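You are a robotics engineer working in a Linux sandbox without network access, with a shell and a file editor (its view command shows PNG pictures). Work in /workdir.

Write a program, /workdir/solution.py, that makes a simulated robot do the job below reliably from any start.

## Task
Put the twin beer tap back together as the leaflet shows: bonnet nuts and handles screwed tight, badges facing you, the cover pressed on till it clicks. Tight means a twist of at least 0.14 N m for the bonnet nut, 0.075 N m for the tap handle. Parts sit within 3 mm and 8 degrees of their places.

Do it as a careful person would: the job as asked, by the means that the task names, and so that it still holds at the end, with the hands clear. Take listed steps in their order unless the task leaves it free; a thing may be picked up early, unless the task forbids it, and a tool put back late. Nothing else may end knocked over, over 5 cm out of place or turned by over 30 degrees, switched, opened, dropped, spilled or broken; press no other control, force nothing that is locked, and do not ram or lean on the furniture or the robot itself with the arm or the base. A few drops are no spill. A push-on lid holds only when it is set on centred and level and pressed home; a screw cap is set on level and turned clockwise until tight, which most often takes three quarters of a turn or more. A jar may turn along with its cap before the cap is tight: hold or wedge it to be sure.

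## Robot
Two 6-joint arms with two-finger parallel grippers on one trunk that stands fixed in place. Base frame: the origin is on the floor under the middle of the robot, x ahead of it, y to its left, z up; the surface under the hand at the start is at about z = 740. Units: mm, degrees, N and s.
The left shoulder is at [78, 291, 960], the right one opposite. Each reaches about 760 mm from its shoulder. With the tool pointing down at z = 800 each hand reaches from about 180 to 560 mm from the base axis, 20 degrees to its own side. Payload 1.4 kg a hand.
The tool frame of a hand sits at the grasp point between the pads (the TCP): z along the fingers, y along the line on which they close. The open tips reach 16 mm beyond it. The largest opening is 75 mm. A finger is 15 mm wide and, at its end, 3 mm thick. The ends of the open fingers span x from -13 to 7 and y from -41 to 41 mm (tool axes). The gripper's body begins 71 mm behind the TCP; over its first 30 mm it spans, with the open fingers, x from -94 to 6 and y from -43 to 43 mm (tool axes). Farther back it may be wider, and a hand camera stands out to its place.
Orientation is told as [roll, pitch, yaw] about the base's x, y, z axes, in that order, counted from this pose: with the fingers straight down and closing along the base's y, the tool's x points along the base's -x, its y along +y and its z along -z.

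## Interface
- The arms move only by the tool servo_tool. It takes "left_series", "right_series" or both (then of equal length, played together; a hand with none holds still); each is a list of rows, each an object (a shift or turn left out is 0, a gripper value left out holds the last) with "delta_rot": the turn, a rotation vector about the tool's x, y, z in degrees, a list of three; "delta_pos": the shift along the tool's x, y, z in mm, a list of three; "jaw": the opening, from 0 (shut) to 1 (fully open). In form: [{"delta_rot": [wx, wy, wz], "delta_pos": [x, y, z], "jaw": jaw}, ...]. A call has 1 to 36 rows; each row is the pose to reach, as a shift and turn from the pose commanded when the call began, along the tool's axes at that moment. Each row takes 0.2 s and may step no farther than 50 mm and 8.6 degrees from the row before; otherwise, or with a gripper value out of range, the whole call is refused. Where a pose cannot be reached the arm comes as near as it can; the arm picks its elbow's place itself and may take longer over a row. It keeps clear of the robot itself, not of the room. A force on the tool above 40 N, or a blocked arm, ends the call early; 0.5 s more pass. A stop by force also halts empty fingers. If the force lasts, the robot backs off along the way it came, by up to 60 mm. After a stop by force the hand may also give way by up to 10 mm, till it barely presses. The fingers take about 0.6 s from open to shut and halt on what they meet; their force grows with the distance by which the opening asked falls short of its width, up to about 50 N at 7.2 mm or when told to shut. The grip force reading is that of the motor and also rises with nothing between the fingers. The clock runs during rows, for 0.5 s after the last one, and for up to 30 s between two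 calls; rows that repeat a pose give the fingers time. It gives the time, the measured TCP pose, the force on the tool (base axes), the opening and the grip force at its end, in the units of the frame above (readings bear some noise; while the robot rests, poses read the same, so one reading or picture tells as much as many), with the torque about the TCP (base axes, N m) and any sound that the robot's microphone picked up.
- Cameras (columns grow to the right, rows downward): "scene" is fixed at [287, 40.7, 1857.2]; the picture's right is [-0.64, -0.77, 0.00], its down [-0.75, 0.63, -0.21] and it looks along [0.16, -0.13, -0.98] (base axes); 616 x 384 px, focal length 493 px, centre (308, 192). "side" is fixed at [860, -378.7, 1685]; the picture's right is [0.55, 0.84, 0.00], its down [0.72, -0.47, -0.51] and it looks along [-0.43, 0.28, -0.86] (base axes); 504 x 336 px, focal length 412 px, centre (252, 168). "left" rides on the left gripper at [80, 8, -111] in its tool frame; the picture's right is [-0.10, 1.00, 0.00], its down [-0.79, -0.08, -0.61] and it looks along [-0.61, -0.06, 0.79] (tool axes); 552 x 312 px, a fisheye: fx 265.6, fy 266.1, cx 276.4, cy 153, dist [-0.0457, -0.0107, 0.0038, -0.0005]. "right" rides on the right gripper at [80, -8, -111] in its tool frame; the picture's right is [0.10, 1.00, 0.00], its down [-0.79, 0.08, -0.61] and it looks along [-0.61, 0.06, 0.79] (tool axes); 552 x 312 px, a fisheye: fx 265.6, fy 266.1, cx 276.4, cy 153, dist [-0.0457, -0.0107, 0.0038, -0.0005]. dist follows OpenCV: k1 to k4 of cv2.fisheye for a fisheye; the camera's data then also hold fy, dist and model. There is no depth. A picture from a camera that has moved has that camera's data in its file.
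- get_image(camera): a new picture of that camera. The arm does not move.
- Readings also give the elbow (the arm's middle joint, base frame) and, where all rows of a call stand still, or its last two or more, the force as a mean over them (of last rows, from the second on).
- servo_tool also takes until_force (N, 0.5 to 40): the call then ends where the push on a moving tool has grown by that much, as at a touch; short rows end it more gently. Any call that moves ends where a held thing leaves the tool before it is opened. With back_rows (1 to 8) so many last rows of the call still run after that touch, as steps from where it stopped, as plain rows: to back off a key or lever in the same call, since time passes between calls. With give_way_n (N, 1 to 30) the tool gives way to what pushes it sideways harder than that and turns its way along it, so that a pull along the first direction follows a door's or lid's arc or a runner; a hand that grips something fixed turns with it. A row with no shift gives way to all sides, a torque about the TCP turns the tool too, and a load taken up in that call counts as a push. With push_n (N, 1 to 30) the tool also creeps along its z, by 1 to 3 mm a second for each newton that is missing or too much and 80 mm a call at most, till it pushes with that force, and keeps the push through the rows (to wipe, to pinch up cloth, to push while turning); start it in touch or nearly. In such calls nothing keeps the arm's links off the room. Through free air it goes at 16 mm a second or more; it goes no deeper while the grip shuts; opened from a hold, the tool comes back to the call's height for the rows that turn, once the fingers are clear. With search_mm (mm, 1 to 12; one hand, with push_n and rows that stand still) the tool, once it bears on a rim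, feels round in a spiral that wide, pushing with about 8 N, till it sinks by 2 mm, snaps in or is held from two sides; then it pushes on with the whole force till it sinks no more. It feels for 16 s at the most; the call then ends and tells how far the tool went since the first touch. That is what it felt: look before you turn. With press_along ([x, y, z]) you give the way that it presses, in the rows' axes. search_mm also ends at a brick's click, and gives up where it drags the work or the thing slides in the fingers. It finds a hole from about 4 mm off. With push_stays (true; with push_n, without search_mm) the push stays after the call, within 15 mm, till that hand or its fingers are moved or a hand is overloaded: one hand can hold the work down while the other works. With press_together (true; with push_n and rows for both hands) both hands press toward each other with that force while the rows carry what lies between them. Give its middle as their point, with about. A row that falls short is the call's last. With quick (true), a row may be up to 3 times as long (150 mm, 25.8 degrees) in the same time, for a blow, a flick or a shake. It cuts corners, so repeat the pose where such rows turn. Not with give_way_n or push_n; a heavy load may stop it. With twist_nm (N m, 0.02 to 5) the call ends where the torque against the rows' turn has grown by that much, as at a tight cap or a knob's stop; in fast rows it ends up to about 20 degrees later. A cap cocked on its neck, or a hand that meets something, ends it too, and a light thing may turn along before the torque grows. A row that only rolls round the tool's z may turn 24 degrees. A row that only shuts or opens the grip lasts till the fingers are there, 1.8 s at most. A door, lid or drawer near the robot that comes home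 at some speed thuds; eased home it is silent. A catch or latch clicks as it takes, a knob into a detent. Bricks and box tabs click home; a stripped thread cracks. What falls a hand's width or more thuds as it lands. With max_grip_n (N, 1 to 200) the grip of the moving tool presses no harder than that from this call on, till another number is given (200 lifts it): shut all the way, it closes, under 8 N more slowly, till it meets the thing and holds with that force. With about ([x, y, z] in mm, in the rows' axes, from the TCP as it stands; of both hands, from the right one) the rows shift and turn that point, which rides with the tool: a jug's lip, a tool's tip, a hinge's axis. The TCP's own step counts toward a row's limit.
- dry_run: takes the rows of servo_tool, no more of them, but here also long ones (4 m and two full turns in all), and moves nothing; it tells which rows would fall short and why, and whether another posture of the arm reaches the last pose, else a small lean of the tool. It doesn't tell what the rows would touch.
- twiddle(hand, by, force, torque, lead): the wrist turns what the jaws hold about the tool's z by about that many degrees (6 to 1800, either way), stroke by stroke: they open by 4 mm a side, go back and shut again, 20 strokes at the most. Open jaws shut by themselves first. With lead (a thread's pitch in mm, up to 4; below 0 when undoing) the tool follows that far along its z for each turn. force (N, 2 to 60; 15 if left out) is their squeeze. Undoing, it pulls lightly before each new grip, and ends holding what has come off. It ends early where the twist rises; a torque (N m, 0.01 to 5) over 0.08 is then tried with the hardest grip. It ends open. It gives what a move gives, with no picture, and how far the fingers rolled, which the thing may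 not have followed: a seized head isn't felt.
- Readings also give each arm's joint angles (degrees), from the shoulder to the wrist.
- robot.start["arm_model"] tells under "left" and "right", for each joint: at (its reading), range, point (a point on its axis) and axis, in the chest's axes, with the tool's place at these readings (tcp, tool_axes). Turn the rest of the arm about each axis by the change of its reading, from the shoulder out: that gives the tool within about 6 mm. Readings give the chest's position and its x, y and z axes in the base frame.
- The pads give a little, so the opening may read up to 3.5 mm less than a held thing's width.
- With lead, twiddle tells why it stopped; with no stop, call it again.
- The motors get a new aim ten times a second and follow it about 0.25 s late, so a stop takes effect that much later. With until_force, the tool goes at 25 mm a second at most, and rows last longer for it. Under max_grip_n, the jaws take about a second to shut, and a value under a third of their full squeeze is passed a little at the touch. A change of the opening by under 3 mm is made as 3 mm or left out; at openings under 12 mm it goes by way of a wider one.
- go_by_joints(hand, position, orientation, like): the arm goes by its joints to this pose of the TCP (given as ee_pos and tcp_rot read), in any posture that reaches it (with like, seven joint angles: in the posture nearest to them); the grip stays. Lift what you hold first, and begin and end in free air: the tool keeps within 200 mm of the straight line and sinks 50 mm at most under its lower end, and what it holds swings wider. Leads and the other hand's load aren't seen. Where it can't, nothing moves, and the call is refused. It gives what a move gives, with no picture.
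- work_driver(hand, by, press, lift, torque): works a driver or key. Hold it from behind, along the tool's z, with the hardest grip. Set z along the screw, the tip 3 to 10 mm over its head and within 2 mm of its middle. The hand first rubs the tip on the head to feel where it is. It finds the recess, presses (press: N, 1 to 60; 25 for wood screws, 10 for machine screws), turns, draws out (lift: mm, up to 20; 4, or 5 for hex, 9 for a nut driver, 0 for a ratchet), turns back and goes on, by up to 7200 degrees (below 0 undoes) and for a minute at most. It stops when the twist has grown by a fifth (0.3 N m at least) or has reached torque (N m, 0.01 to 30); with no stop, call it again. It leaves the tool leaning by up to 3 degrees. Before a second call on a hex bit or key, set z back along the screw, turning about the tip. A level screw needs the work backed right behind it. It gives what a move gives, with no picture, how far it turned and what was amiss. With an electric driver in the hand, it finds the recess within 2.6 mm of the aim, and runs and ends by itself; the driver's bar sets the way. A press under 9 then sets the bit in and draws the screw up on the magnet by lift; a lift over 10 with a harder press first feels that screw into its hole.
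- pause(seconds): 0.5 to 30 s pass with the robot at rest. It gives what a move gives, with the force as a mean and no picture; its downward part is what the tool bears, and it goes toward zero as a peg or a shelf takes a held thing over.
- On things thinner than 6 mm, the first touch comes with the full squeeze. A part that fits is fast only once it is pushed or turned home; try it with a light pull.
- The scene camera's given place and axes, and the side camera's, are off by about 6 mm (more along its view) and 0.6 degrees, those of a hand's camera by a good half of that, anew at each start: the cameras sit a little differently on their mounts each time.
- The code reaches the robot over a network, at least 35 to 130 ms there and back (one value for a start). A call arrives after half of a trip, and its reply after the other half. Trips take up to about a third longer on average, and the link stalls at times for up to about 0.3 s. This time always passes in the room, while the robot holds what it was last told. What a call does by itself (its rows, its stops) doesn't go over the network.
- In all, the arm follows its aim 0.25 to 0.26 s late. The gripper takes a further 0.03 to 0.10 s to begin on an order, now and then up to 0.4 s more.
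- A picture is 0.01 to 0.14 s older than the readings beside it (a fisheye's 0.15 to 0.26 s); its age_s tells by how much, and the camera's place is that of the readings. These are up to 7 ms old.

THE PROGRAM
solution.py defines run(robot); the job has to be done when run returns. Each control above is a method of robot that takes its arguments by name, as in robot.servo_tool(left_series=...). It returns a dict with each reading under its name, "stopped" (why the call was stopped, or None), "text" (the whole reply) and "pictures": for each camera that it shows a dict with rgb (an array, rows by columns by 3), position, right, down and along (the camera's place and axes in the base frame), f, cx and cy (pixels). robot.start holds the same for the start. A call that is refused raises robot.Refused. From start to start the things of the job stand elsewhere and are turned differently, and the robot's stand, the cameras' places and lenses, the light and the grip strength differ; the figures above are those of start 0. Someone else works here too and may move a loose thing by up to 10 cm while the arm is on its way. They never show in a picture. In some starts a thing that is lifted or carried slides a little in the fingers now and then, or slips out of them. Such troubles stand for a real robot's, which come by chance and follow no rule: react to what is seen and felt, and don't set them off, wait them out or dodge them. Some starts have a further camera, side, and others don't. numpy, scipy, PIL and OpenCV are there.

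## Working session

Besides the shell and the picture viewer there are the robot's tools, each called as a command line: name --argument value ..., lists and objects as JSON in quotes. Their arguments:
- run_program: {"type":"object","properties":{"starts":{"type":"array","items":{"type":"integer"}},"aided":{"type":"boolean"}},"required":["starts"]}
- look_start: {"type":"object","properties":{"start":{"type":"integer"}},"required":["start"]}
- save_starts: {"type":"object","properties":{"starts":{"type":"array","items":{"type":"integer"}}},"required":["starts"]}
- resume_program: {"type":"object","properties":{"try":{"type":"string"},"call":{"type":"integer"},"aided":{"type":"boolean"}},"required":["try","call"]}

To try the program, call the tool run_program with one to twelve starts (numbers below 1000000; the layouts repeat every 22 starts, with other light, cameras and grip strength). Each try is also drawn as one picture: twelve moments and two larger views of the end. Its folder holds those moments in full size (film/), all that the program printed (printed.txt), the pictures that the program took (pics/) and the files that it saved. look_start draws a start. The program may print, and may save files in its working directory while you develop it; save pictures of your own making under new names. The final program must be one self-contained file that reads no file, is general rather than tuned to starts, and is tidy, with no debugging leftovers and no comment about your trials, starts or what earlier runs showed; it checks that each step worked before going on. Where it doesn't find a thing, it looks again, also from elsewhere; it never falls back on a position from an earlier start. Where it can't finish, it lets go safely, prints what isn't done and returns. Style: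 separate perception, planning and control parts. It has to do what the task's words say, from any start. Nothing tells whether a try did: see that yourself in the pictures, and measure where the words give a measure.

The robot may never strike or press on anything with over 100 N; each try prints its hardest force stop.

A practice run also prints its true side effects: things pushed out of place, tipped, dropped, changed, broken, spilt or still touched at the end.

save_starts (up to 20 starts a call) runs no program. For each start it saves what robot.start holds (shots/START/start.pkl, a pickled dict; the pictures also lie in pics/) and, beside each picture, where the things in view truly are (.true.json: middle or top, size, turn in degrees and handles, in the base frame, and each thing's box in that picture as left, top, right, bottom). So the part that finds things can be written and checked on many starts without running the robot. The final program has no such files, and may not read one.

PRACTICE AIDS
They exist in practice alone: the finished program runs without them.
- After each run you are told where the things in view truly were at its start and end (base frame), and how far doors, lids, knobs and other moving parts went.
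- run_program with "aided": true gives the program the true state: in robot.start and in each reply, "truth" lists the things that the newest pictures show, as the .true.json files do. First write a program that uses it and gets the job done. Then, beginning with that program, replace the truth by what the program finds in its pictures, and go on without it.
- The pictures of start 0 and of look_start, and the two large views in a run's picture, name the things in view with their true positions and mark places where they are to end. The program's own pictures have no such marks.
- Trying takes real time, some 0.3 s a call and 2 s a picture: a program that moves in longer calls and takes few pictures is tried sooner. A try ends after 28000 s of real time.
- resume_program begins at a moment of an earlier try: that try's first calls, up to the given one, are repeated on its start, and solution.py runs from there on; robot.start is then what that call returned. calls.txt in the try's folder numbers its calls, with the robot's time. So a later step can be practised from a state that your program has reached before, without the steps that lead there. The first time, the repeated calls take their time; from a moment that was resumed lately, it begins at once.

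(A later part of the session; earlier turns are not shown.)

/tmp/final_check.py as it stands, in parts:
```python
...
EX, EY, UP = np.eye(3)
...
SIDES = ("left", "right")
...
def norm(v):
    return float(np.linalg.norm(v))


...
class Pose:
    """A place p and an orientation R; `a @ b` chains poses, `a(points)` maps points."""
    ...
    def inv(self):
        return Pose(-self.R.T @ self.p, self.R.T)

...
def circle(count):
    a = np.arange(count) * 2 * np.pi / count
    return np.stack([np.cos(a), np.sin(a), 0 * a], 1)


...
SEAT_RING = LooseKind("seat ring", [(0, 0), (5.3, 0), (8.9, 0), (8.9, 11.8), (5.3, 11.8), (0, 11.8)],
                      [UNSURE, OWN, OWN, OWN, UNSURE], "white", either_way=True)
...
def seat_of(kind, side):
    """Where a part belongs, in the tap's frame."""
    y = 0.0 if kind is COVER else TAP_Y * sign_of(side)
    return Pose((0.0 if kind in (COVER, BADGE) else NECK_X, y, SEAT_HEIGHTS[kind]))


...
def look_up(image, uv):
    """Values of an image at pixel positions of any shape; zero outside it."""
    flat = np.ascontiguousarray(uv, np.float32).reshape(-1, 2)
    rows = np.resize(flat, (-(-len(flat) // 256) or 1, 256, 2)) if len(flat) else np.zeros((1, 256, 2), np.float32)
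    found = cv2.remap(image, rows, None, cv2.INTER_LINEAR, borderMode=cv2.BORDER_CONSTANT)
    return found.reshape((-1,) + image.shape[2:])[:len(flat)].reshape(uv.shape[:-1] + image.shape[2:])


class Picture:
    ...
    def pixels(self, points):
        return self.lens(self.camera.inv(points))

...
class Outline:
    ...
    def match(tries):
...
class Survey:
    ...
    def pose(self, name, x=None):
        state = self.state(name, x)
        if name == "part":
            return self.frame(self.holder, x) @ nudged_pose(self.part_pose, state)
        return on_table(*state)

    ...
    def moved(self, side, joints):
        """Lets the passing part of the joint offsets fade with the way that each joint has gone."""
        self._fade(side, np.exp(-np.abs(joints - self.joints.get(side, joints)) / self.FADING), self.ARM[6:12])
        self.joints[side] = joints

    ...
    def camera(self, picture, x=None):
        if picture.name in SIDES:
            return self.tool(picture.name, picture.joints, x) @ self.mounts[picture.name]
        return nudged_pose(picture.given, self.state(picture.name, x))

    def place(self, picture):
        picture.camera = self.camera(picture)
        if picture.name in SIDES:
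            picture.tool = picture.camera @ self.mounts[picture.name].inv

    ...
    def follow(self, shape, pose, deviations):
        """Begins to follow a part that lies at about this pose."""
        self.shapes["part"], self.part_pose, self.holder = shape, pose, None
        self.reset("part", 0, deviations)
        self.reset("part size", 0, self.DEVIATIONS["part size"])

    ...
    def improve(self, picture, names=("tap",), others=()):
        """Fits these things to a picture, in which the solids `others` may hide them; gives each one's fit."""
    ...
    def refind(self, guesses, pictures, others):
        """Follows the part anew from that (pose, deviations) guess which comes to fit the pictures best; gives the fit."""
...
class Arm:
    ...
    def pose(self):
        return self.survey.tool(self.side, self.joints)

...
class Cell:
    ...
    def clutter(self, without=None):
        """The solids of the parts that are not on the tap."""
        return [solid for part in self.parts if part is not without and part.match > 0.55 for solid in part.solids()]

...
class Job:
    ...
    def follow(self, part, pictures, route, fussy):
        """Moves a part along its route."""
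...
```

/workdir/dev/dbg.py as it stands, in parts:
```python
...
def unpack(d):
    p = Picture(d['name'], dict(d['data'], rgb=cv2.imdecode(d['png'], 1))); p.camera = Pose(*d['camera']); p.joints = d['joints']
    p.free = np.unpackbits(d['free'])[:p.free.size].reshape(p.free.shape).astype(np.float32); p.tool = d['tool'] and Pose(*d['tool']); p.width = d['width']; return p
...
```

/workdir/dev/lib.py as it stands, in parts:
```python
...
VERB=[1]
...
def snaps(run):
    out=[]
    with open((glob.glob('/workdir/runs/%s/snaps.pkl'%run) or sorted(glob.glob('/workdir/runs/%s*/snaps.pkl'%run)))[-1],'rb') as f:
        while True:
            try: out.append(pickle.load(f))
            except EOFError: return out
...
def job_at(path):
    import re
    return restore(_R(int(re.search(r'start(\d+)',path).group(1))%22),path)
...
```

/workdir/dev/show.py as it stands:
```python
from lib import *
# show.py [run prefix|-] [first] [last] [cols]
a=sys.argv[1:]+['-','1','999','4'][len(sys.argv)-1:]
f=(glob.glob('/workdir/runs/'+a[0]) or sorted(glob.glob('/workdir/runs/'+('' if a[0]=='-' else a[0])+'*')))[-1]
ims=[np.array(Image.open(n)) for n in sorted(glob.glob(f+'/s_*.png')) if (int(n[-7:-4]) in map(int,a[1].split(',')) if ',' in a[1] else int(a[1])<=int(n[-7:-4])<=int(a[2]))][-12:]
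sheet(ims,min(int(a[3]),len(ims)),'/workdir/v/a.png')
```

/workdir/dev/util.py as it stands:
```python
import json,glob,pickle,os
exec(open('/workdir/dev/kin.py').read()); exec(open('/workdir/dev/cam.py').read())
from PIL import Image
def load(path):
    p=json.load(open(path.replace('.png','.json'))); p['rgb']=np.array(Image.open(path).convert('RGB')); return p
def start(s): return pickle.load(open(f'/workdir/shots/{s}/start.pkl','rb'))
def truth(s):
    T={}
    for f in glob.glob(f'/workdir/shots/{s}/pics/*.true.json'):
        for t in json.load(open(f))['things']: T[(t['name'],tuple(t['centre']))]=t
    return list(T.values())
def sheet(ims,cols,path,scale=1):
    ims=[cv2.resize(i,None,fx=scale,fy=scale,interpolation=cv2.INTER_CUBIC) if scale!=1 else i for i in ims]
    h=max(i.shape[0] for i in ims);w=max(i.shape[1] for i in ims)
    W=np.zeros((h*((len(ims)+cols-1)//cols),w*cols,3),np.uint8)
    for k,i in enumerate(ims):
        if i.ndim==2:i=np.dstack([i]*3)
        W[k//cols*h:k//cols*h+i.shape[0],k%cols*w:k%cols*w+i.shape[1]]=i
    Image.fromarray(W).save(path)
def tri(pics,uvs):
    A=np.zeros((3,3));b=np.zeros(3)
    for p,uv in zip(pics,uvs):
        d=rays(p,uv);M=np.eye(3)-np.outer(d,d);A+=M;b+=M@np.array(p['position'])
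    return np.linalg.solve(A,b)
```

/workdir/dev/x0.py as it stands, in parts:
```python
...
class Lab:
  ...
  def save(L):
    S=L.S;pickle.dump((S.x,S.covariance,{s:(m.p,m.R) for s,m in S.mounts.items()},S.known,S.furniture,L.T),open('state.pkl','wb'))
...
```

```bash
cd /workdir && for f in runs/0[6-9]*/log.txt; do awk -v f=${f:5:13} '/^STEP/{s=$2" "$3" "$4} /^Route/{r=$3} /^T /{h=$0} /thud/{match($0,/heard: [a-z,]*/); print f,s,r,substr($0,RSTART,RLENGTH), "|", substr(h,1,70)}' $f; done | head -70; grep -n "PINCH\|^PADS\|FINGER_TIP" src/*.py | cut -c1-150 | head -20; sed -n '/^def finger_hulls/,/^$/p' src/*.py
```

```text
063_start11/l friction ring right fit heard: thud | T 280 fricti H fit 0.79 off [-10.6, 1.6, 2.2] tilt 2 F [2, 3, 4] true 
063_start11/l friction ring right fit heard: thud | T 310 fricti H fit 0.59 off [12.0, 7.4, 3.1] tilt 2 F [-2, 2, 2] true 
063_start11/l friction ring right fit heard: thud | T 320 fricti H fit 0.81 off [0.6, -0.9, 0.6] tilt 0 F [0, 0, -1] true 
063_start11/l handle right  fit heard: thud | T 400 handle - fit 0.40 off [0.1, 0.5, 0.4] tilt 10 F [-5, 4, 0] true 
073_start45/l handle left  fit heard: thud | T 127 handle H fit 0.70 off [-33.3, -45.3, -89.5] tilt 87 F [1, 1, -2]
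099_start132/ seat ring right fit heard: thud, | T 55 seat r - fit 0.26 off [-4.0, 5.5, 1.7] tilt 3 F [0, 0, -2]
src/b_models.py:131:FINGER_TIP, PADS = 16.3, np.array([0.0, 0.0, 9.0])
src/b_models.py:143:    for chain in (FINGER_BACK, FINGER_SLOPE, np.array([[5.9, 0.0, FINGER_TIP], [5.9, 3.0, FINGER_TIP]])):
src/n_grasps.py:7:TIP_PINCH, DEEP_PINCH = np.array([1.5, 0.0, 11.8]), np.array([-1.0, 0.0, 8.0])
src/n_grasps.py:8:SHUT_TIPS = np.array([(x, y, FINGER_TIP) for x in (-4, 6) for y in (-3.3, 3.3)])
src/n_grasps.py:17:    def __init__(self, height, R, width, cost=0.0, pinch=TIP_PINCH, centred=((0, 0, -10), (0, 0, 10))):
src/n_grasps.py:28:        return [Grasp(52, leaning(spin, lean), 8, lean / 60, DEEP_PINCH)
src/n_grasps.py:31:        rims = [Grasp(42, rx(roll) @ leaning(0, lean), 50, abs(roll) / 90 + abs(lean) / 90, DEEP_PINCH, (4 * EX, -4 * EX))
src/n_grasps.py:33:        faces = [Grasp(42, rx(roll) @ leaning(spin, 0), 8, 0.6 + abs(roll) / 120, DEEP_PINCH, (9 * EY, -9 * EY, 9 * UP))
src/n_grasps.py:36:    height, pinch = {COVER: 9.3, SEAT_RING: 11, FRICTION_RING: 8.3, NUT: 21}[kind], DEEP_PINCH if kind is NUT else TIP_PINCH
src/n_grasps.py:45:    ends = [Grasp(kind.height / 2, rx(turn) @ TOOL_DOWN, kind.height, 0.0, TIP_PINCH + 0.4 * kind.radius * UP, 10 * circle(3))
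src/r_carry.py:269:            tool = Pose(spot + UP * max(2 - lowest, FINGER_TIP + 3), R)
src/s_fasten.py:55:        self.come(self.kind.height, np.array([1.0, 0.0, FINGER_TIP]), 0, [0])
src/s_fasten.py:87:        self.come(grip_height, DEEP_PINCH, opening, (120, 90, 60, 36))
def finger_hulls(width):
    """The corners of the convex pieces of both fingers, in the tool frame."""
    return [np.array([(x, s * (width / 2 + y), z) for z, slope, back, thick in levels
                      for x, y in ((slope, 0), (back, 0), (back, thick), (slope, 0.6 * thick))])
            for s in (1, -1) for levels in zip(FINGER_LEVELS, FINGER_LEVELS[1:])]
```

```bash
cd /workdir && cat > /tmp/x.py <<'EOF'
import glob,re,numpy as np
from collections import defaultdict
R=defaultdict(list)
for f in sorted(glob.glob('/workdir/runs/0[7-9]*/log.txt')):
    L=[l.rstrip() for l in open(f) if l.startswith(('T ','STEP','refind','TROUBLE','CHECKP','Route'))]
    for i,l in enumerate(L):
        m=re.match(r'T \d+ (.{4,6}?) +- fit ([\d.]+) off \[(.*?)\] tilt (\d+)',l)
        if m and i and re.match(r'T \d+ .{4,6}? +H ',L[i-1]):
            first=(float(m[2]),eval(m[3])); second=None; j=i+1
            while j<len(L) and L[j].startswith(('refind','T ')):
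                m2=re.match(r'T \d+ (.{4,6}?) +- fit ([\d.]+) off \[(.*?)\] tilt (\d+)',L[j])
                if m2: second=(float(m2[2]),eval(m2[3]),int(m2[4])); j+=1; break
                j+=1
            R[m[1]].append((f[14:26],first,second,L[j][:60] if j<len(L) and L[j].startswith('TROU') else ''))
for k,v in R.items():
    f=np.array([a[1][0] for a in v]); print(k,len(v),'first fit pct',np.percentile(f,[0,1,5,25,50]).round(2))
    fin=np.array([(a[2] or a[1])[1] for a in v]); print('   final off z pct',np.percentile(fin[:,2],[0,1,5,50,95,99,100]).round(1),'lat',np.percentile(np.hypot(fin[:,0],fin[:,1]),[50,95,99,100]).round(1))
for k in ('seat r','fricti','cover'):
    print(k)
    for a in sorted(R[k],key=lambda a:(a[2] or a[1])[0]):
        if a[2]: print('  ',a)
print(sorted((( a[2] or a[1])[1][2],a[0]) for a in R['ball l'])[:8])
EOF
dev/py /tmp/x.py | cut -c1-150 | head -90
```

```text
cover 91 first fit pct [0.58 0.62 0.64 0.68 0.72]
   final off z pct [-1.2 -0.2  0.3  0.8  1.6  1.9  2. ] lat [0.4 1.2 1.4 1.6]
seat r 183 first fit pct [0.26 0.53 0.62 0.71 0.77]
   final off z pct [-2.3 -1.  -0.6  0.5  1.4  1.7  2.1] lat [0.9 2.1 2.4 3.1]
ball l 181 first fit pct [0.32 0.48 0.52 0.57 0.6 ]
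   final off z pct [-4.6 -3.6 -1.8 -0.4  0.9  2.   2.8] lat [ 1.4  3.3  6.2 13.4]
fricti 179 first fit pct [0.62 0.64 0.67 0.71 0.74]
   final off z pct [-1.7 -1.  -0.4  0.7  1.8  2.9  3.2] lat [0.9 1.7 2.1 2.4]
bonnet 174 first fit pct [0.45 0.53 0.58 0.63 0.66]
   final off z pct [3.  3.1 3.3 4.  4.9 5.3 6.4] lat [0.4 0.9 1.3 1.3]
handle 176 first fit pct [0.65 0.68 0.7  0.73 0.76]
   final off z pct [0.5 2.8 3.6 4.3 4.8 5.  5.1] lat [0.6 1.3 1.7 1.8]
badge 192 first fit pct [0.45 0.67 0.7  0.73 0.76]
   final off z pct [-1.4 -0.6 -0.4  0.6  1.7  2.2  2.6] lat [0.2 0.8 3.7 6.3]
seat r
   ('099_start132', (0.26, (-4.0, 5.5, 1.7)), (0.56, (-2.1, -0.3, -2.3), 3), '')
   ('090_start120', (0.53, (-1.5, 0.8, 0.2)), (0.67, (-0.2, 0.5, -1.4), 1), '')
   ('076_start65/', (0.51, (-0.4, 0.3, 1.4)), (0.76, (-0.6, 0.3, -0.7), 1), '')
   ('088_start110', (0.58, (1.1, 0.5, -0.7)), (0.76, (-0.5, -0.3, -0.1), 1), '')
   ('099_start129', (0.62, (0.1, -0.0, -0.4)), (0.76, (-0.2, 0.5, -0.7), 3), '')
   ('077_start74/', (0.56, (-0.4, 0.3, 0.1)), (0.77, (-0.6, 0.1, 0.2), 2), '')
   ('099_start130', (0.62, (-0.2, -0.3, -0.2)), (0.77, (0.2, 0.7, -0.9), 3), '')
   ('081_start87/', (0.61, (-0.7, 0.5, 0.3)), (0.78, (-0.1, 0.0, -0.2), 1), '')
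   ('099_start131', (0.62, (-1.6, 1.5, 0.6)), (0.79, (-0.9, 0.1, 0.3), 1), '')
   ('090_start116', (0.61, (0.4, 0.3, -0.1)), (0.81, (0.6, -0.2, 0.2), 2), '')
fricti
   ('090_start114', (0.63, (-1.5, -0.6, 2.4)), (0.65, (-0.2, -0.7, -0.5), 0), '')
   ('091_start114', (0.62, (-0.3, 0.5, 2.3)), (0.66, (0.4, -0.1, -0.6), 2), '')
cover
   ('090_start114', (0.73, (-0.7, 0.5, 1.1)), (0.64, (-0.7, 0.4, 1.1), 1), '')
   ('091_start114', (0.74, (-1.0, 0.7, 1.7)), (0.66, (-1.0, 0.6, 1.6), 1), '')
   ('075_start54/', (0.67, (0.3, 0.0, 0.6)), (0.69, (-0.4, 0.3, 0.9), 0), '')
   ('077_start70/', (0.76, (-0.9, 0.9, 2.0)), (0.69, (-0.9, 0.8, 1.9), 1), '')
   ('081_start98/', (0.7, (0.2, 0.1, 0.8)), (0.69, (-0.2, 0.3, 1.0), 0), '')
   ('072_start48/', (0.77, (-0.9, 0.8, 1.8)), (0.71, (-0.7, 0.6, 1.5), 1), '')
   ('077_start71/', (0.68, (-0.1, -0.2, 0.5)), (0.71, (0.1, -0.1, 0.3), 1), '')
   ('080_start80/', (0.63, (-0.4, 0.7, 0.4)), (0.71, (-0.3, 0.2, 1.0), 1), '')
   ('081_start86/', (0.7, (-0.7, -0.5, 0.9)), (0.71, (-0.5, -0.4, 0.8), 0), '')
   ('081_start92/', (0.76, (-0.7, 0.7, 1.3)), (0.71, (-0.6, 0.6, 1.3), 1), '')
   ('091_start122', (0.74, (-0.8, -0.6, 1.0)), (0.71, (0.0, -0.1, 0.4), 1), '')
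   ('072_start58/', (0.67, (-0.5, 0.5, -0.3)), (0.72, (-0.5, -0.0, 0.9), 1), '')
   ('075_start59/', (0.7, (-1.0, 0.5, 1.2)), (0.72, (-0.4, 0.1, 0.8), 1), '')
   ('076_start54/', (0.71, (-1.3, 0.5, 1.1)), (0.72, (-0.8, 0.5, 0.9), 0), '')
   ('077_start72/', (0.67, (-1.1, -0.7, 0.7)), (0.72, (0.2, -0.4, 0.4), 0), '')
   ('080_start81/', (0.69, (-0.5, -0.1, 1.0)), (0.72, (-0.4, 0.0, 0.9), 1), '')
   ('086_start94/', (0.67, (0.9, 0.3, 0.6)), (0.72, (-0.1, -0.1, 0.8), 1), '')
   ('088_start109', (0.67, (-1.3, 0.9, 0.0)), (0.72, (-0.0, 0.2, -0.1), 3), '')
   ('091_start121', (0.77, (-1.0, -0.8, 1.5)), (0.72, (-0.6, -0.5, 1.1), 1), '')
   ('099_start129', (0.72, (-0.4, -0.4, 0.9)), (0.72, (-0.1, -0.2, 0.8), 1), '')
   ('099_start130', (0.71, (-0.7, -0.3, 1.1)), (0.72, (-0.5, -0.3, 0.9), 1), '')
   ('075_start57/', (0.73, (-0.5, -0.2, 1.2)), (0.73, (-0.2, -0.2, 1.0), 1), '')
   ('075_start60/', (0.77, (-1.0, -0.8, 1.3)), (0.73, (-0.4, -0.4, 0.8), 0), '')
   ('076_start76/', (0.72, (-0.9, 0.2, 1.0)), (0.73, (-0.2, 0.2, 0.6), 1), '')
   ('081_start77/', (0.75, (-1.3, -1.1, 1.9)), (0.73, (-1.3, -1.0, 2.0), 1), '')
   ('099_start126', (0.76, (-0.7, -0.7, 1.2)), (0.73, (-0.2, -0.4, 0.8), 1), '')
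   ('072_start50/', (0.67, (0.4, -0.3, 0.7)), (0.74, (-0.4, -0.5, 0.9), 0), '')
   ('075_start55/', (0.77, (-1.4, -1.0, 1.7)), (0.74, (-1.0, -0.8, 1.4), 1), '')
   ('076_start62/', (0.76, (-1.3, -0.6, 1.9)), (0.74, (-0.6, -0.3, 1.3), 1), '')
   ('076_start66/', (0.69, (-2.1, -0.5, 1.6)), (0.74, (-0.2, -0.1, 0.6), 0), '')
   ('076_start84/', (0.76, (-0.9, -0.6, 1.4)), (0.74, (-0.8, -0.5, 1.2), 1), '')
   ('077_start73/', (0.77, (-1.0, -0.6, 1.2)), (0.74, (-0.2, -0.2, 0.6), 1), '')
   ('080_start77/', (0.76, (-0.1, -0.4, -0.3)), (0.74, (0.7, 0.1, -1.2), 1), '')
   ('086_start90/', (0.72, (-1.2, 1.1, 1.5)), (0.74, (0.0, 0.2, 0.5), 1), '')
   ('086_start97/', (0.58, (-0.8, -0.5, 0.8)), (0.74, (0.7, 1.0, 0.2), 1), '')
   ('090_start116', (0.67, (-1.1, -0.3, 0.9)), (0.74, (0.2, -0.2, 0.5), 0), '')
   ('090_start118', (0.76, (-0.7, -0.6, 1.1)), (0.74, (-0.7, -0.5, 1.1), 0), '')
   ('090_start119', (0.65, (-0.0, -0.2, 0.8)), (0.74, (-0.5, -0.5, 1.1), 1), '')
   ('090_start120', (0.7, (-1.6, 0.8, 1.4)), (0.74, (-0.6, 0.4, 0.9), 0), '')
   ('091_start125', (0.69, (-0.9, 0.2, 1.1)), (0.74, (-0.5, -0.0, 0.8), 1), '')
   ('099_start134', (0.74, (-0.1, -0.5, 0.8)), (0.74, (-0.0, -0.3, 0.6), 1), '')
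   ('072_start45/', (0.67, (0.4, -0.3, 1.0)), (0.75, (-0.3, -0.7, 1.3), 0), '')
   ('072_start51/', (0.66, (-0.7, -0.2, 0.8)), (0.75, (0.2, -0.1, 0.3), 1), '')
   ('073_start52/', (0.78, (-1.1, -0.6, 1.5)), (0.75, (-0.6, -0.5, 1.1), 1), '')
   ('073_start53/', (0.66, (-1.6, -0.9, 1.4)), (0.75, (-0.9, -0.5, 1.0), 0), '')
   ('075_start62/', (0.76, (-1.9, -0.8, 2.6)), (0.75, (-0.9, -0.4, 1.6), 1), '')
   ('080_start78/', (0.76, (-0.9, -0.3, 1.1)), (0.75, (-0.2, 0.0, 0.5), 1), '')
   ('086_start96/', (0.76, (-1.0, -0.6, 1.4)), (0.75, (-0.7, -0.4, 1.1), 0), '')
   ('088_start111', (0.79, (-0.9, -0.7, 1.2)), (0.75, (-0.6, -0.5, 0.9), 0), '')
   ('090_start117', (0.78, (-1.5, -0.8, 1.4)), (0.75, (-0.2, -0.2, 0.4), 0), '')
   ('091_start127', (0.69, (-1.3, -0.7, 1.1)), (0.75, (-0.7, -0.4, 0.7), 0), '')
   ('099_start128', (0.76, (-1.0, -1.0, 1.5)), (0.75, (-0.2, -0.7, 0.7), 0), '')
   ('072_start46/', (0.66, (-2.1, 1.3, 0.8)), (0.76, (0.0, -0.2, 0.6), 1), '')
   ('072_start47/', (0.74, (-1.1, 0.6, 1.3)), (0.76, (-0.1, -0.1, 0.4), 1), '')
   ('073_start47/', (0.74, (-1.2, 0.8, 1.7)), (0.76, (0.1, -0.1, 0.6), 1), '')
   ('076_start64/', (0.76, (-0.6, -0.3, 0.8)), (0.76, (-0.4, -0.2, 0.6), 0), '')
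   ('076_start67/', (0.75, (-0.7, -0.4, 0.9)), (0.76, (-0.4, -0.3, 0.7), 0), '')
   ('080_start85/', (0.79, (-1.1, -0.5, 1.1)), (0.76, (-0.6, -0.3, 0.8), 1), '')
   ('081_start106', (0.77, (-1.9, -0.6, 2.3)), (0.76, (-1.0, -0.3, 1.5), 1), '')
   ('081_start87/', (0.69, (0.1, -0.3, 0.7)), (0.76, (-0.4, 0.0, 0.8), 1), '')
   ('081_start88/', (0.71, (-0.1, -0.0, 0.8)), (0.76, (-0.0, -0.1, 0.7), 1), '')
```

```bash
cd /workdir && rm -f v/a.png; dev/py show.py 099_start129 14,15,16,19,43,44 0 6 && cp v/a.png /tmp/a1.png && dev/py show.py 099_start132 16,18,27,28,29,40 0 6 && python -c "
from PIL import Image
a,b=Image.open('/tmp/a1.png'),Image.open('/workdir/v/a.png');c=Image.new('RGB',(a.width,a.height*2));c.paste(a,(0,0));c.paste(b,(0,a.height));c.save('/workdir/v/a.png')"; cat dev/t29.py; sed -n 124,150p src/b_models.py; grep -n "class Solids" -A32 src/*.py | cut -d- -f3-
```

```text
# slide benchmark: t29.py old|new runs...
from lib import *
if sys.argv[1]=='old': exec(open('/tmp/d_survey_old.py').read())
VERB[0]=0
K=all_kinds();rng=np.random.default_rng(0);res={}
for run in sys.argv[2:]:
    N=snaps(run)
    for k in range(1,len(N)-1):
        a,b=N[k],N[k+1]
        if not(a['held'] and not N[k-1]['held'] and b['held']): continue
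        p=unpack(b['pic']);side=b['held'];kind=K[b['kind']]
        for s,rot in ((0,0),(4,0),(10,0),(0,8)):
            S=Survey();S.mounts[side]=p.tool.inv@p.camera;S.joints[side]=p.joints
            true=S.mounts[side]@Pose(*b['seen']);up=UP@p.tool.R*[1,0,1]
            if kind in (COVER,SEAT_RING,FRICTION_RING) and s>4: continue
            S.follow(kind.shape,true.shifted(s*up).turned(ry(rot*rng.choice([-1,1])),PADS),[.3,.2,.3,.5,.7,.5]);S.holder=side
            S.x[S.SLOTS['part size']]=b['size']
            for sd in SIDES: S.covariance[np.ix_(S.SLOTS[sd],S.SLOTS[sd])]*=1e-4
            S.place(p);S.check_hold(p,False,True)
            e=p.tool.R@(S.held.p-true.p);res.setdefault((kind.name[:6],s,rot),[]).append((norm(e[:2]),abs(e[2])))
for key in sorted(res):
    r=np.array(res[key]);print(key,len(r),'xy med %.1f p90 %.1f  z med %.1f p90 %.1f'%(np.median(r[:,0]),np.percentile(r[:,0],90),np.median(r[:,1]),np.percentile(r[:,1],90)),'bad',int((r[:,0]>2.5).sum()))
@lru_cache
def stand(margin):
    """The solids of the robot's own trunk and shoulders, grown by a margin."""
    shoulders = [rod(72 + margin, -100, 55 + margin, Pose(shoulder(side)), step=None).solids[0] for side in SIDES]
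    return Box((-400, -440 - margin, 0), (160 + margin, 440 + margin, 865 + margin), None).solids + shoulders


FINGER_TIP, PADS = 16.3, np.array([0.0, 0.0, 9.0])
FINGER_BACK = np.array([[5.9, 3.3, 16.3], [6.0, 3.9, 10.4], [6.2, 5.3, 2.4], [6.3, 6.5, -5.6], [6.5, 8.1, -13.6],
                        [6.7, 12.1, -23.6], [6.9, 16.0, -33.6], [7.1, 19.9, -43.6]])
FINGER_SLOPE = np.array([[-6.2, -0.4, 10.4], [-15.5, 0.0, 2.4], [-24.8, 0.5, -8.6], [-37.4, 1.3, -23.6],
                         [-50.2, 2.0, -38.6]])
FINGER_LEVELS = np.array([[16.3, -4.0, 6.0, 3.3], [2.4, -15.5, 6.2, 5.3], [-13.6, -29.0, 6.5, 8.1],
                          [-42.0, -56.0, 7.0, 19.6], [-54.0, -92.0, 7.0, 26.0], [-71.0, -94.0, 7.0, 26.0]])


def finger_outline(width):
    """Edge points and tangents of both fingers that show in the hand's own camera."""
    lines = []
    for chain in (FINGER_BACK, FINGER_SLOPE, np.array([[5.9, 0.0, FINGER_TIP], [5.9, 3.0, FINGER_TIP]])):
        for s in (1, -1):
            corners = (chain + [0, width / 2, 0]) * [1, s, 1]
            lines += [line_points(a, b, min(2.0, norm(b - a) / 3)) for a, b in zip(corners, corners[1:])]
    return [np.concatenate(part) for part in zip(*lines)]


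def finger_hulls(width):
src/a_geometry.py:273:class Solids:
    """A set of convex solids, each given by its planes."""

    def __init__(self, solids):
        self.list = list(solids)
        self.planes = np.concatenate(self.list or [np.array([[0, 0, 1, 1e6]])]).astype(np.float32)
        self.starts = np.cumsum([0] + [len(s) for s in self.list[:-1]])

    def distance(self, points):
        """For each point, no more than its distance to the nearest solid; negative inside."""
        if len(points) > 4000:
            return np.concatenate([self.distance(part) for part in np.array_split(points, len(points) // 2000)])
        heights = self.planes[:, :3] @ np.asarray(points, np.float32).T + self.planes[:, 3:]
        return np.maximum.reduceat(heights, self.starts, axis=0).min(0)

    def hide(self, points, eye, shrink=0.3):
        """Which points cannot be seen from `eye`."""
        at_point = self.planes[:, :3] @ np.asarray(points, np.float32).T + self.planes[:, 3:] + shrink
        at_eye = (self.planes[:, :3] @ np.asarray(eye, np.float32) + self.planes[:, 3] + shrink)[:, None]
        crossing = at_point / (at_point - at_eye + 1e-9)
        enter = np.where(at_point > 0, np.where(at_eye > 0, 2.0, crossing), 0.0)
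        leave = np.where(at_eye > 0, crossing, 1.0)
        enter = np.maximum.reduceat(enter, self.starts, axis=0)
        return (enter < np.minimum(np.minimum.reduceat(leave, self.starts, axis=0), 1.0)).any(0)


def moved_solids(solids, pose):
    moved = []
    for planes in solids:
        normals = planes[:, :3] @ pose.R.T
        moved.append(np.column_stack([normals, planes[:, 3] - normals @ pose.p]))
    return moved
```

View /workdir/v/a.png

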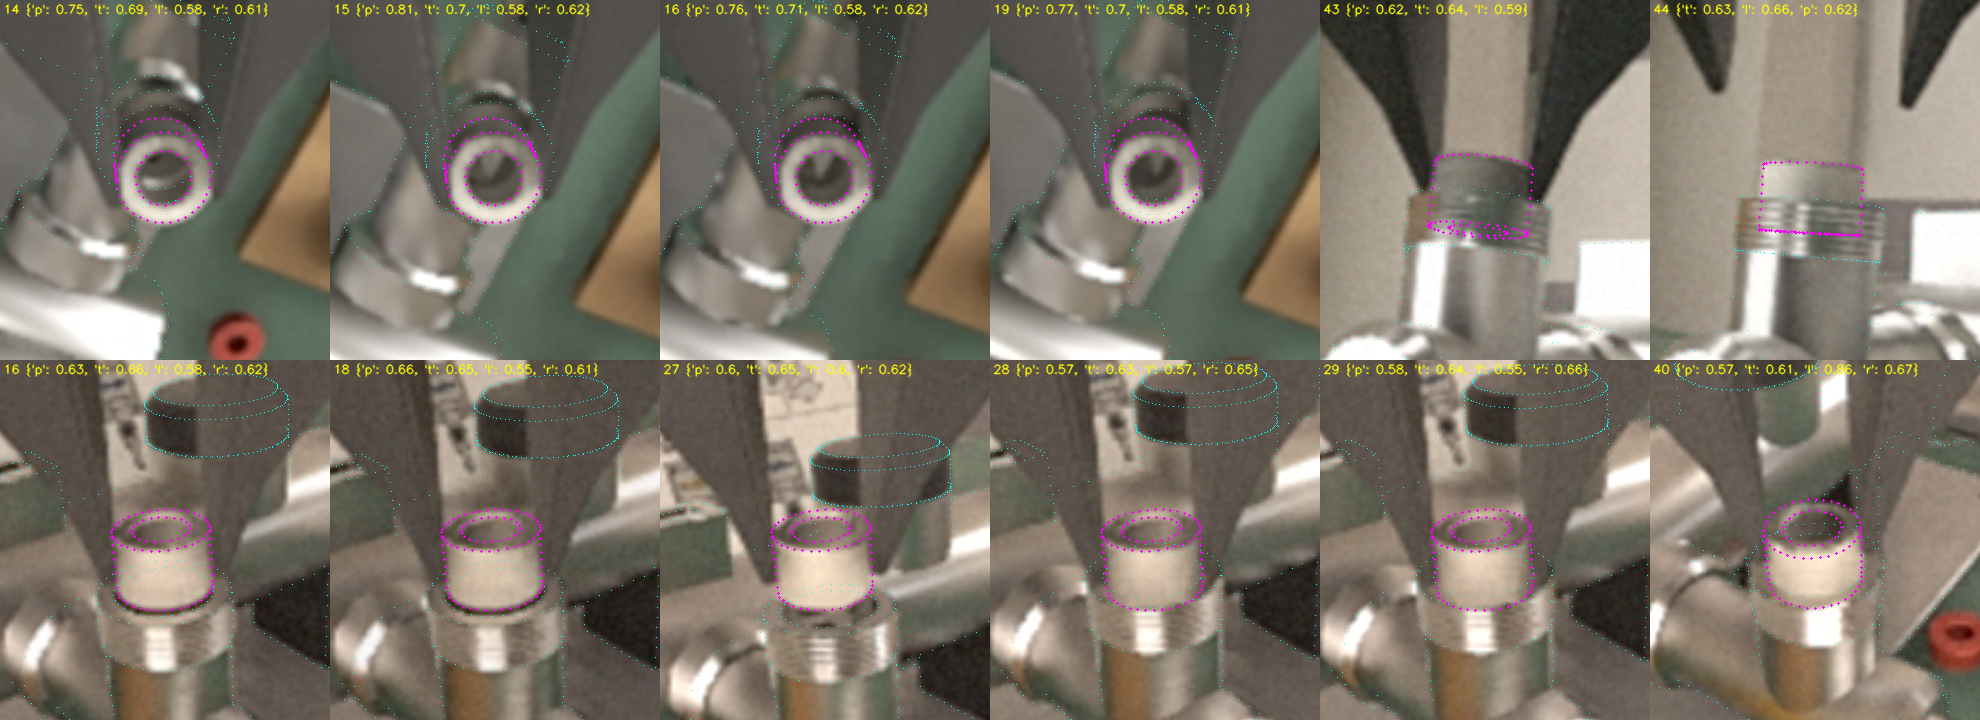

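```bash
cd /workdir && dev/py /tmp/x.py | tail -1; cat > dev/t32.py <<'EOF'
# fit of a seat ring on an EMPTY neck (pictures of the cover check), and on a filled one
from lib import *
VERB[0]=0
out=[]
for run in sys.argv[1:]:
    try: J=job_at(run+'/cp_12.pkl')
    except Exception as e: continue
    C=J.cell;S=C.survey
    N=[n for n in snaps(run) if n['kind']=='cover' and not n['held']][-2:]
    pics=[unpack(n['pic']) for n in N]
    for p in pics: S.moved(p.name,p.joints); S.place(p); S.improve(p,S.known,C.clutter())
    for p in pics: S.place(p)
    S.follow(SEAT_RING.shape,Pose(),[1]*6)
    for side in SIDES:
        for p in pics:
            seat=S.pose('tap')@seat_of(SEAT_RING,side)
            if look_up(p.free,p.pixels(seat(10*circle(8)+8*UP))).min()<1: continue
            b=S.x.copy(),S.covariance.copy()
            f=S.refind([(seat,[0.6,0.6,2,3,3,3])],[p],C.clutter()); off=seat.inv(S.pose('part').p)
            S.x,S.covariance=b
            out.append((round(float(f),2),run[4:],round(norm(p.camera.p-seat.p)),off.round(1).tolist()))
out.sort(reverse=True); print(len(out),np.percentile([o[0] for o in out],[50,75,90,97])); [print(o) for o in out[:12]]
EOF
dev/py t32.py $(cd runs; ls -d 09[019]_start* 08[68]_start*)
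```

```text
[(-4.6, '080_start80/'), (-3.9, '099_start132'), (-3.5, '088_start111'), (-3.3, '086_start93/'), (-2.5, '090_start117'), (-2.3, '076_start84/'), (-1.9, '086_start99/'), (-1.8, '077_start69/')]
76 [0.63 0.66 0.67 0.69]
(0.69, 'start99', 199, [-0.2, -0.1, -1.1])
(0.69, 'start94', 161, [-0.1, -0.2, -1.9])
(0.69, 'start124', 196, [-0.1, -0.1, 0.2])
(0.69, 'start111', 181, [0.0, -0.2, -1.2])
(0.68, 'start120', 190, [-0.2, 0.1, -2.8])
(0.67, 'start125', 191, [-0.0, 0.2, -1.2])
(0.67, 'start125', 175, [-0.0, 0.2, -1.6])
(0.67, 'start117', 196, [-0.1, -0.1, -0.3])
(0.67, 'start111', 198, [0.0, -0.2, -0.6])
(0.67, 'start111', 197, [0.0, -0.2, -0.9])
(0.67, 'start104', 205, [-0.1, -0.1, -1.0])
(0.67, 'start104', 204, [-0.0, -0.2, -0.3])
```

```bash
cd /workdir; wc -l src/*.py; grep -n "def check_hold" -A70 src/d_survey.py
```

```text
   339 src/a_geometry.py
   159 src/b_models.py
   258 src/c_fit.py
   439 src/d_survey.py
   261 src/e_parts.py
   168 src/m_paths.py
   383 src/n_grasps.py
   185 src/p_arm.py
   228 src/q_cell.py
   289 src/r_carry.py
   130 src/s_fasten.py
   170 src/t_job.py
    21 src/z_run.py
  3030 total
409:    def check_hold(self, picture, fresh, carried):
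410-        """Fits the held part to a picture, and gives the fit.
411-
412-        Every picture shows it alike, so one counts only if the grip is fresh or the part has clearly slid.
413-        How large the part looks depends a little on what lies behind it, and so tells nothing of a slide.
414-        The likeliest slide, above all for a part just carried, is straight down; the others bear a handicap.
415-        """
416-        kept = self.covariance.copy()
417-        self.loosen("part size", [0.025])
418-        firm, support = self._fit(picture, ["part"])
419-        found, fit, sized, slides = support.get("part", [0.0])[0], share_of(support.values()), self.covariance, []
420-        for deviations, sinking, handicap in self.SLIDES[:2 + (fit < 0.45)]:
421-            self.covariance = sized.copy()
422-            self.loosen_grip(deviations, sinking)
423-            loose, support = self._fit(picture, ["part"])
424-            share = share_of(support.values())
425-            dbg("slide?", handicap, fit, share, loose and loose[1][-7:-1] - self.state("part"))  # DBG
426-            if share > 0.47:
427-                shift = loose[1][np.isin(loose[0], self.SLOTS["part"])] - self.state("part")
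428-                sunk = carried and not handicap and 2.2 < norm(shift[:3]) < 18 and share > fit - 0.005
429-                if sunk or share > fit + (0.05 if fresh else 0.08) and support["part"][0] > 1.1 * found + 3:
430-                    slides.append((share - handicap, share, loose, self.covariance))
431-        if slides:
432-            _, fit, loose, self.covariance = max(slides, key=first)
433-            dbg("SLID", loose[1][-7:-1] - self.state("part"))  # DBG
434-            self._update(*loose)
435-            return fit
436-        self.covariance = sized if fresh else kept
437-        if fresh and fit > 0.4:
438-            self._update(*firm)
439-        return fit
```

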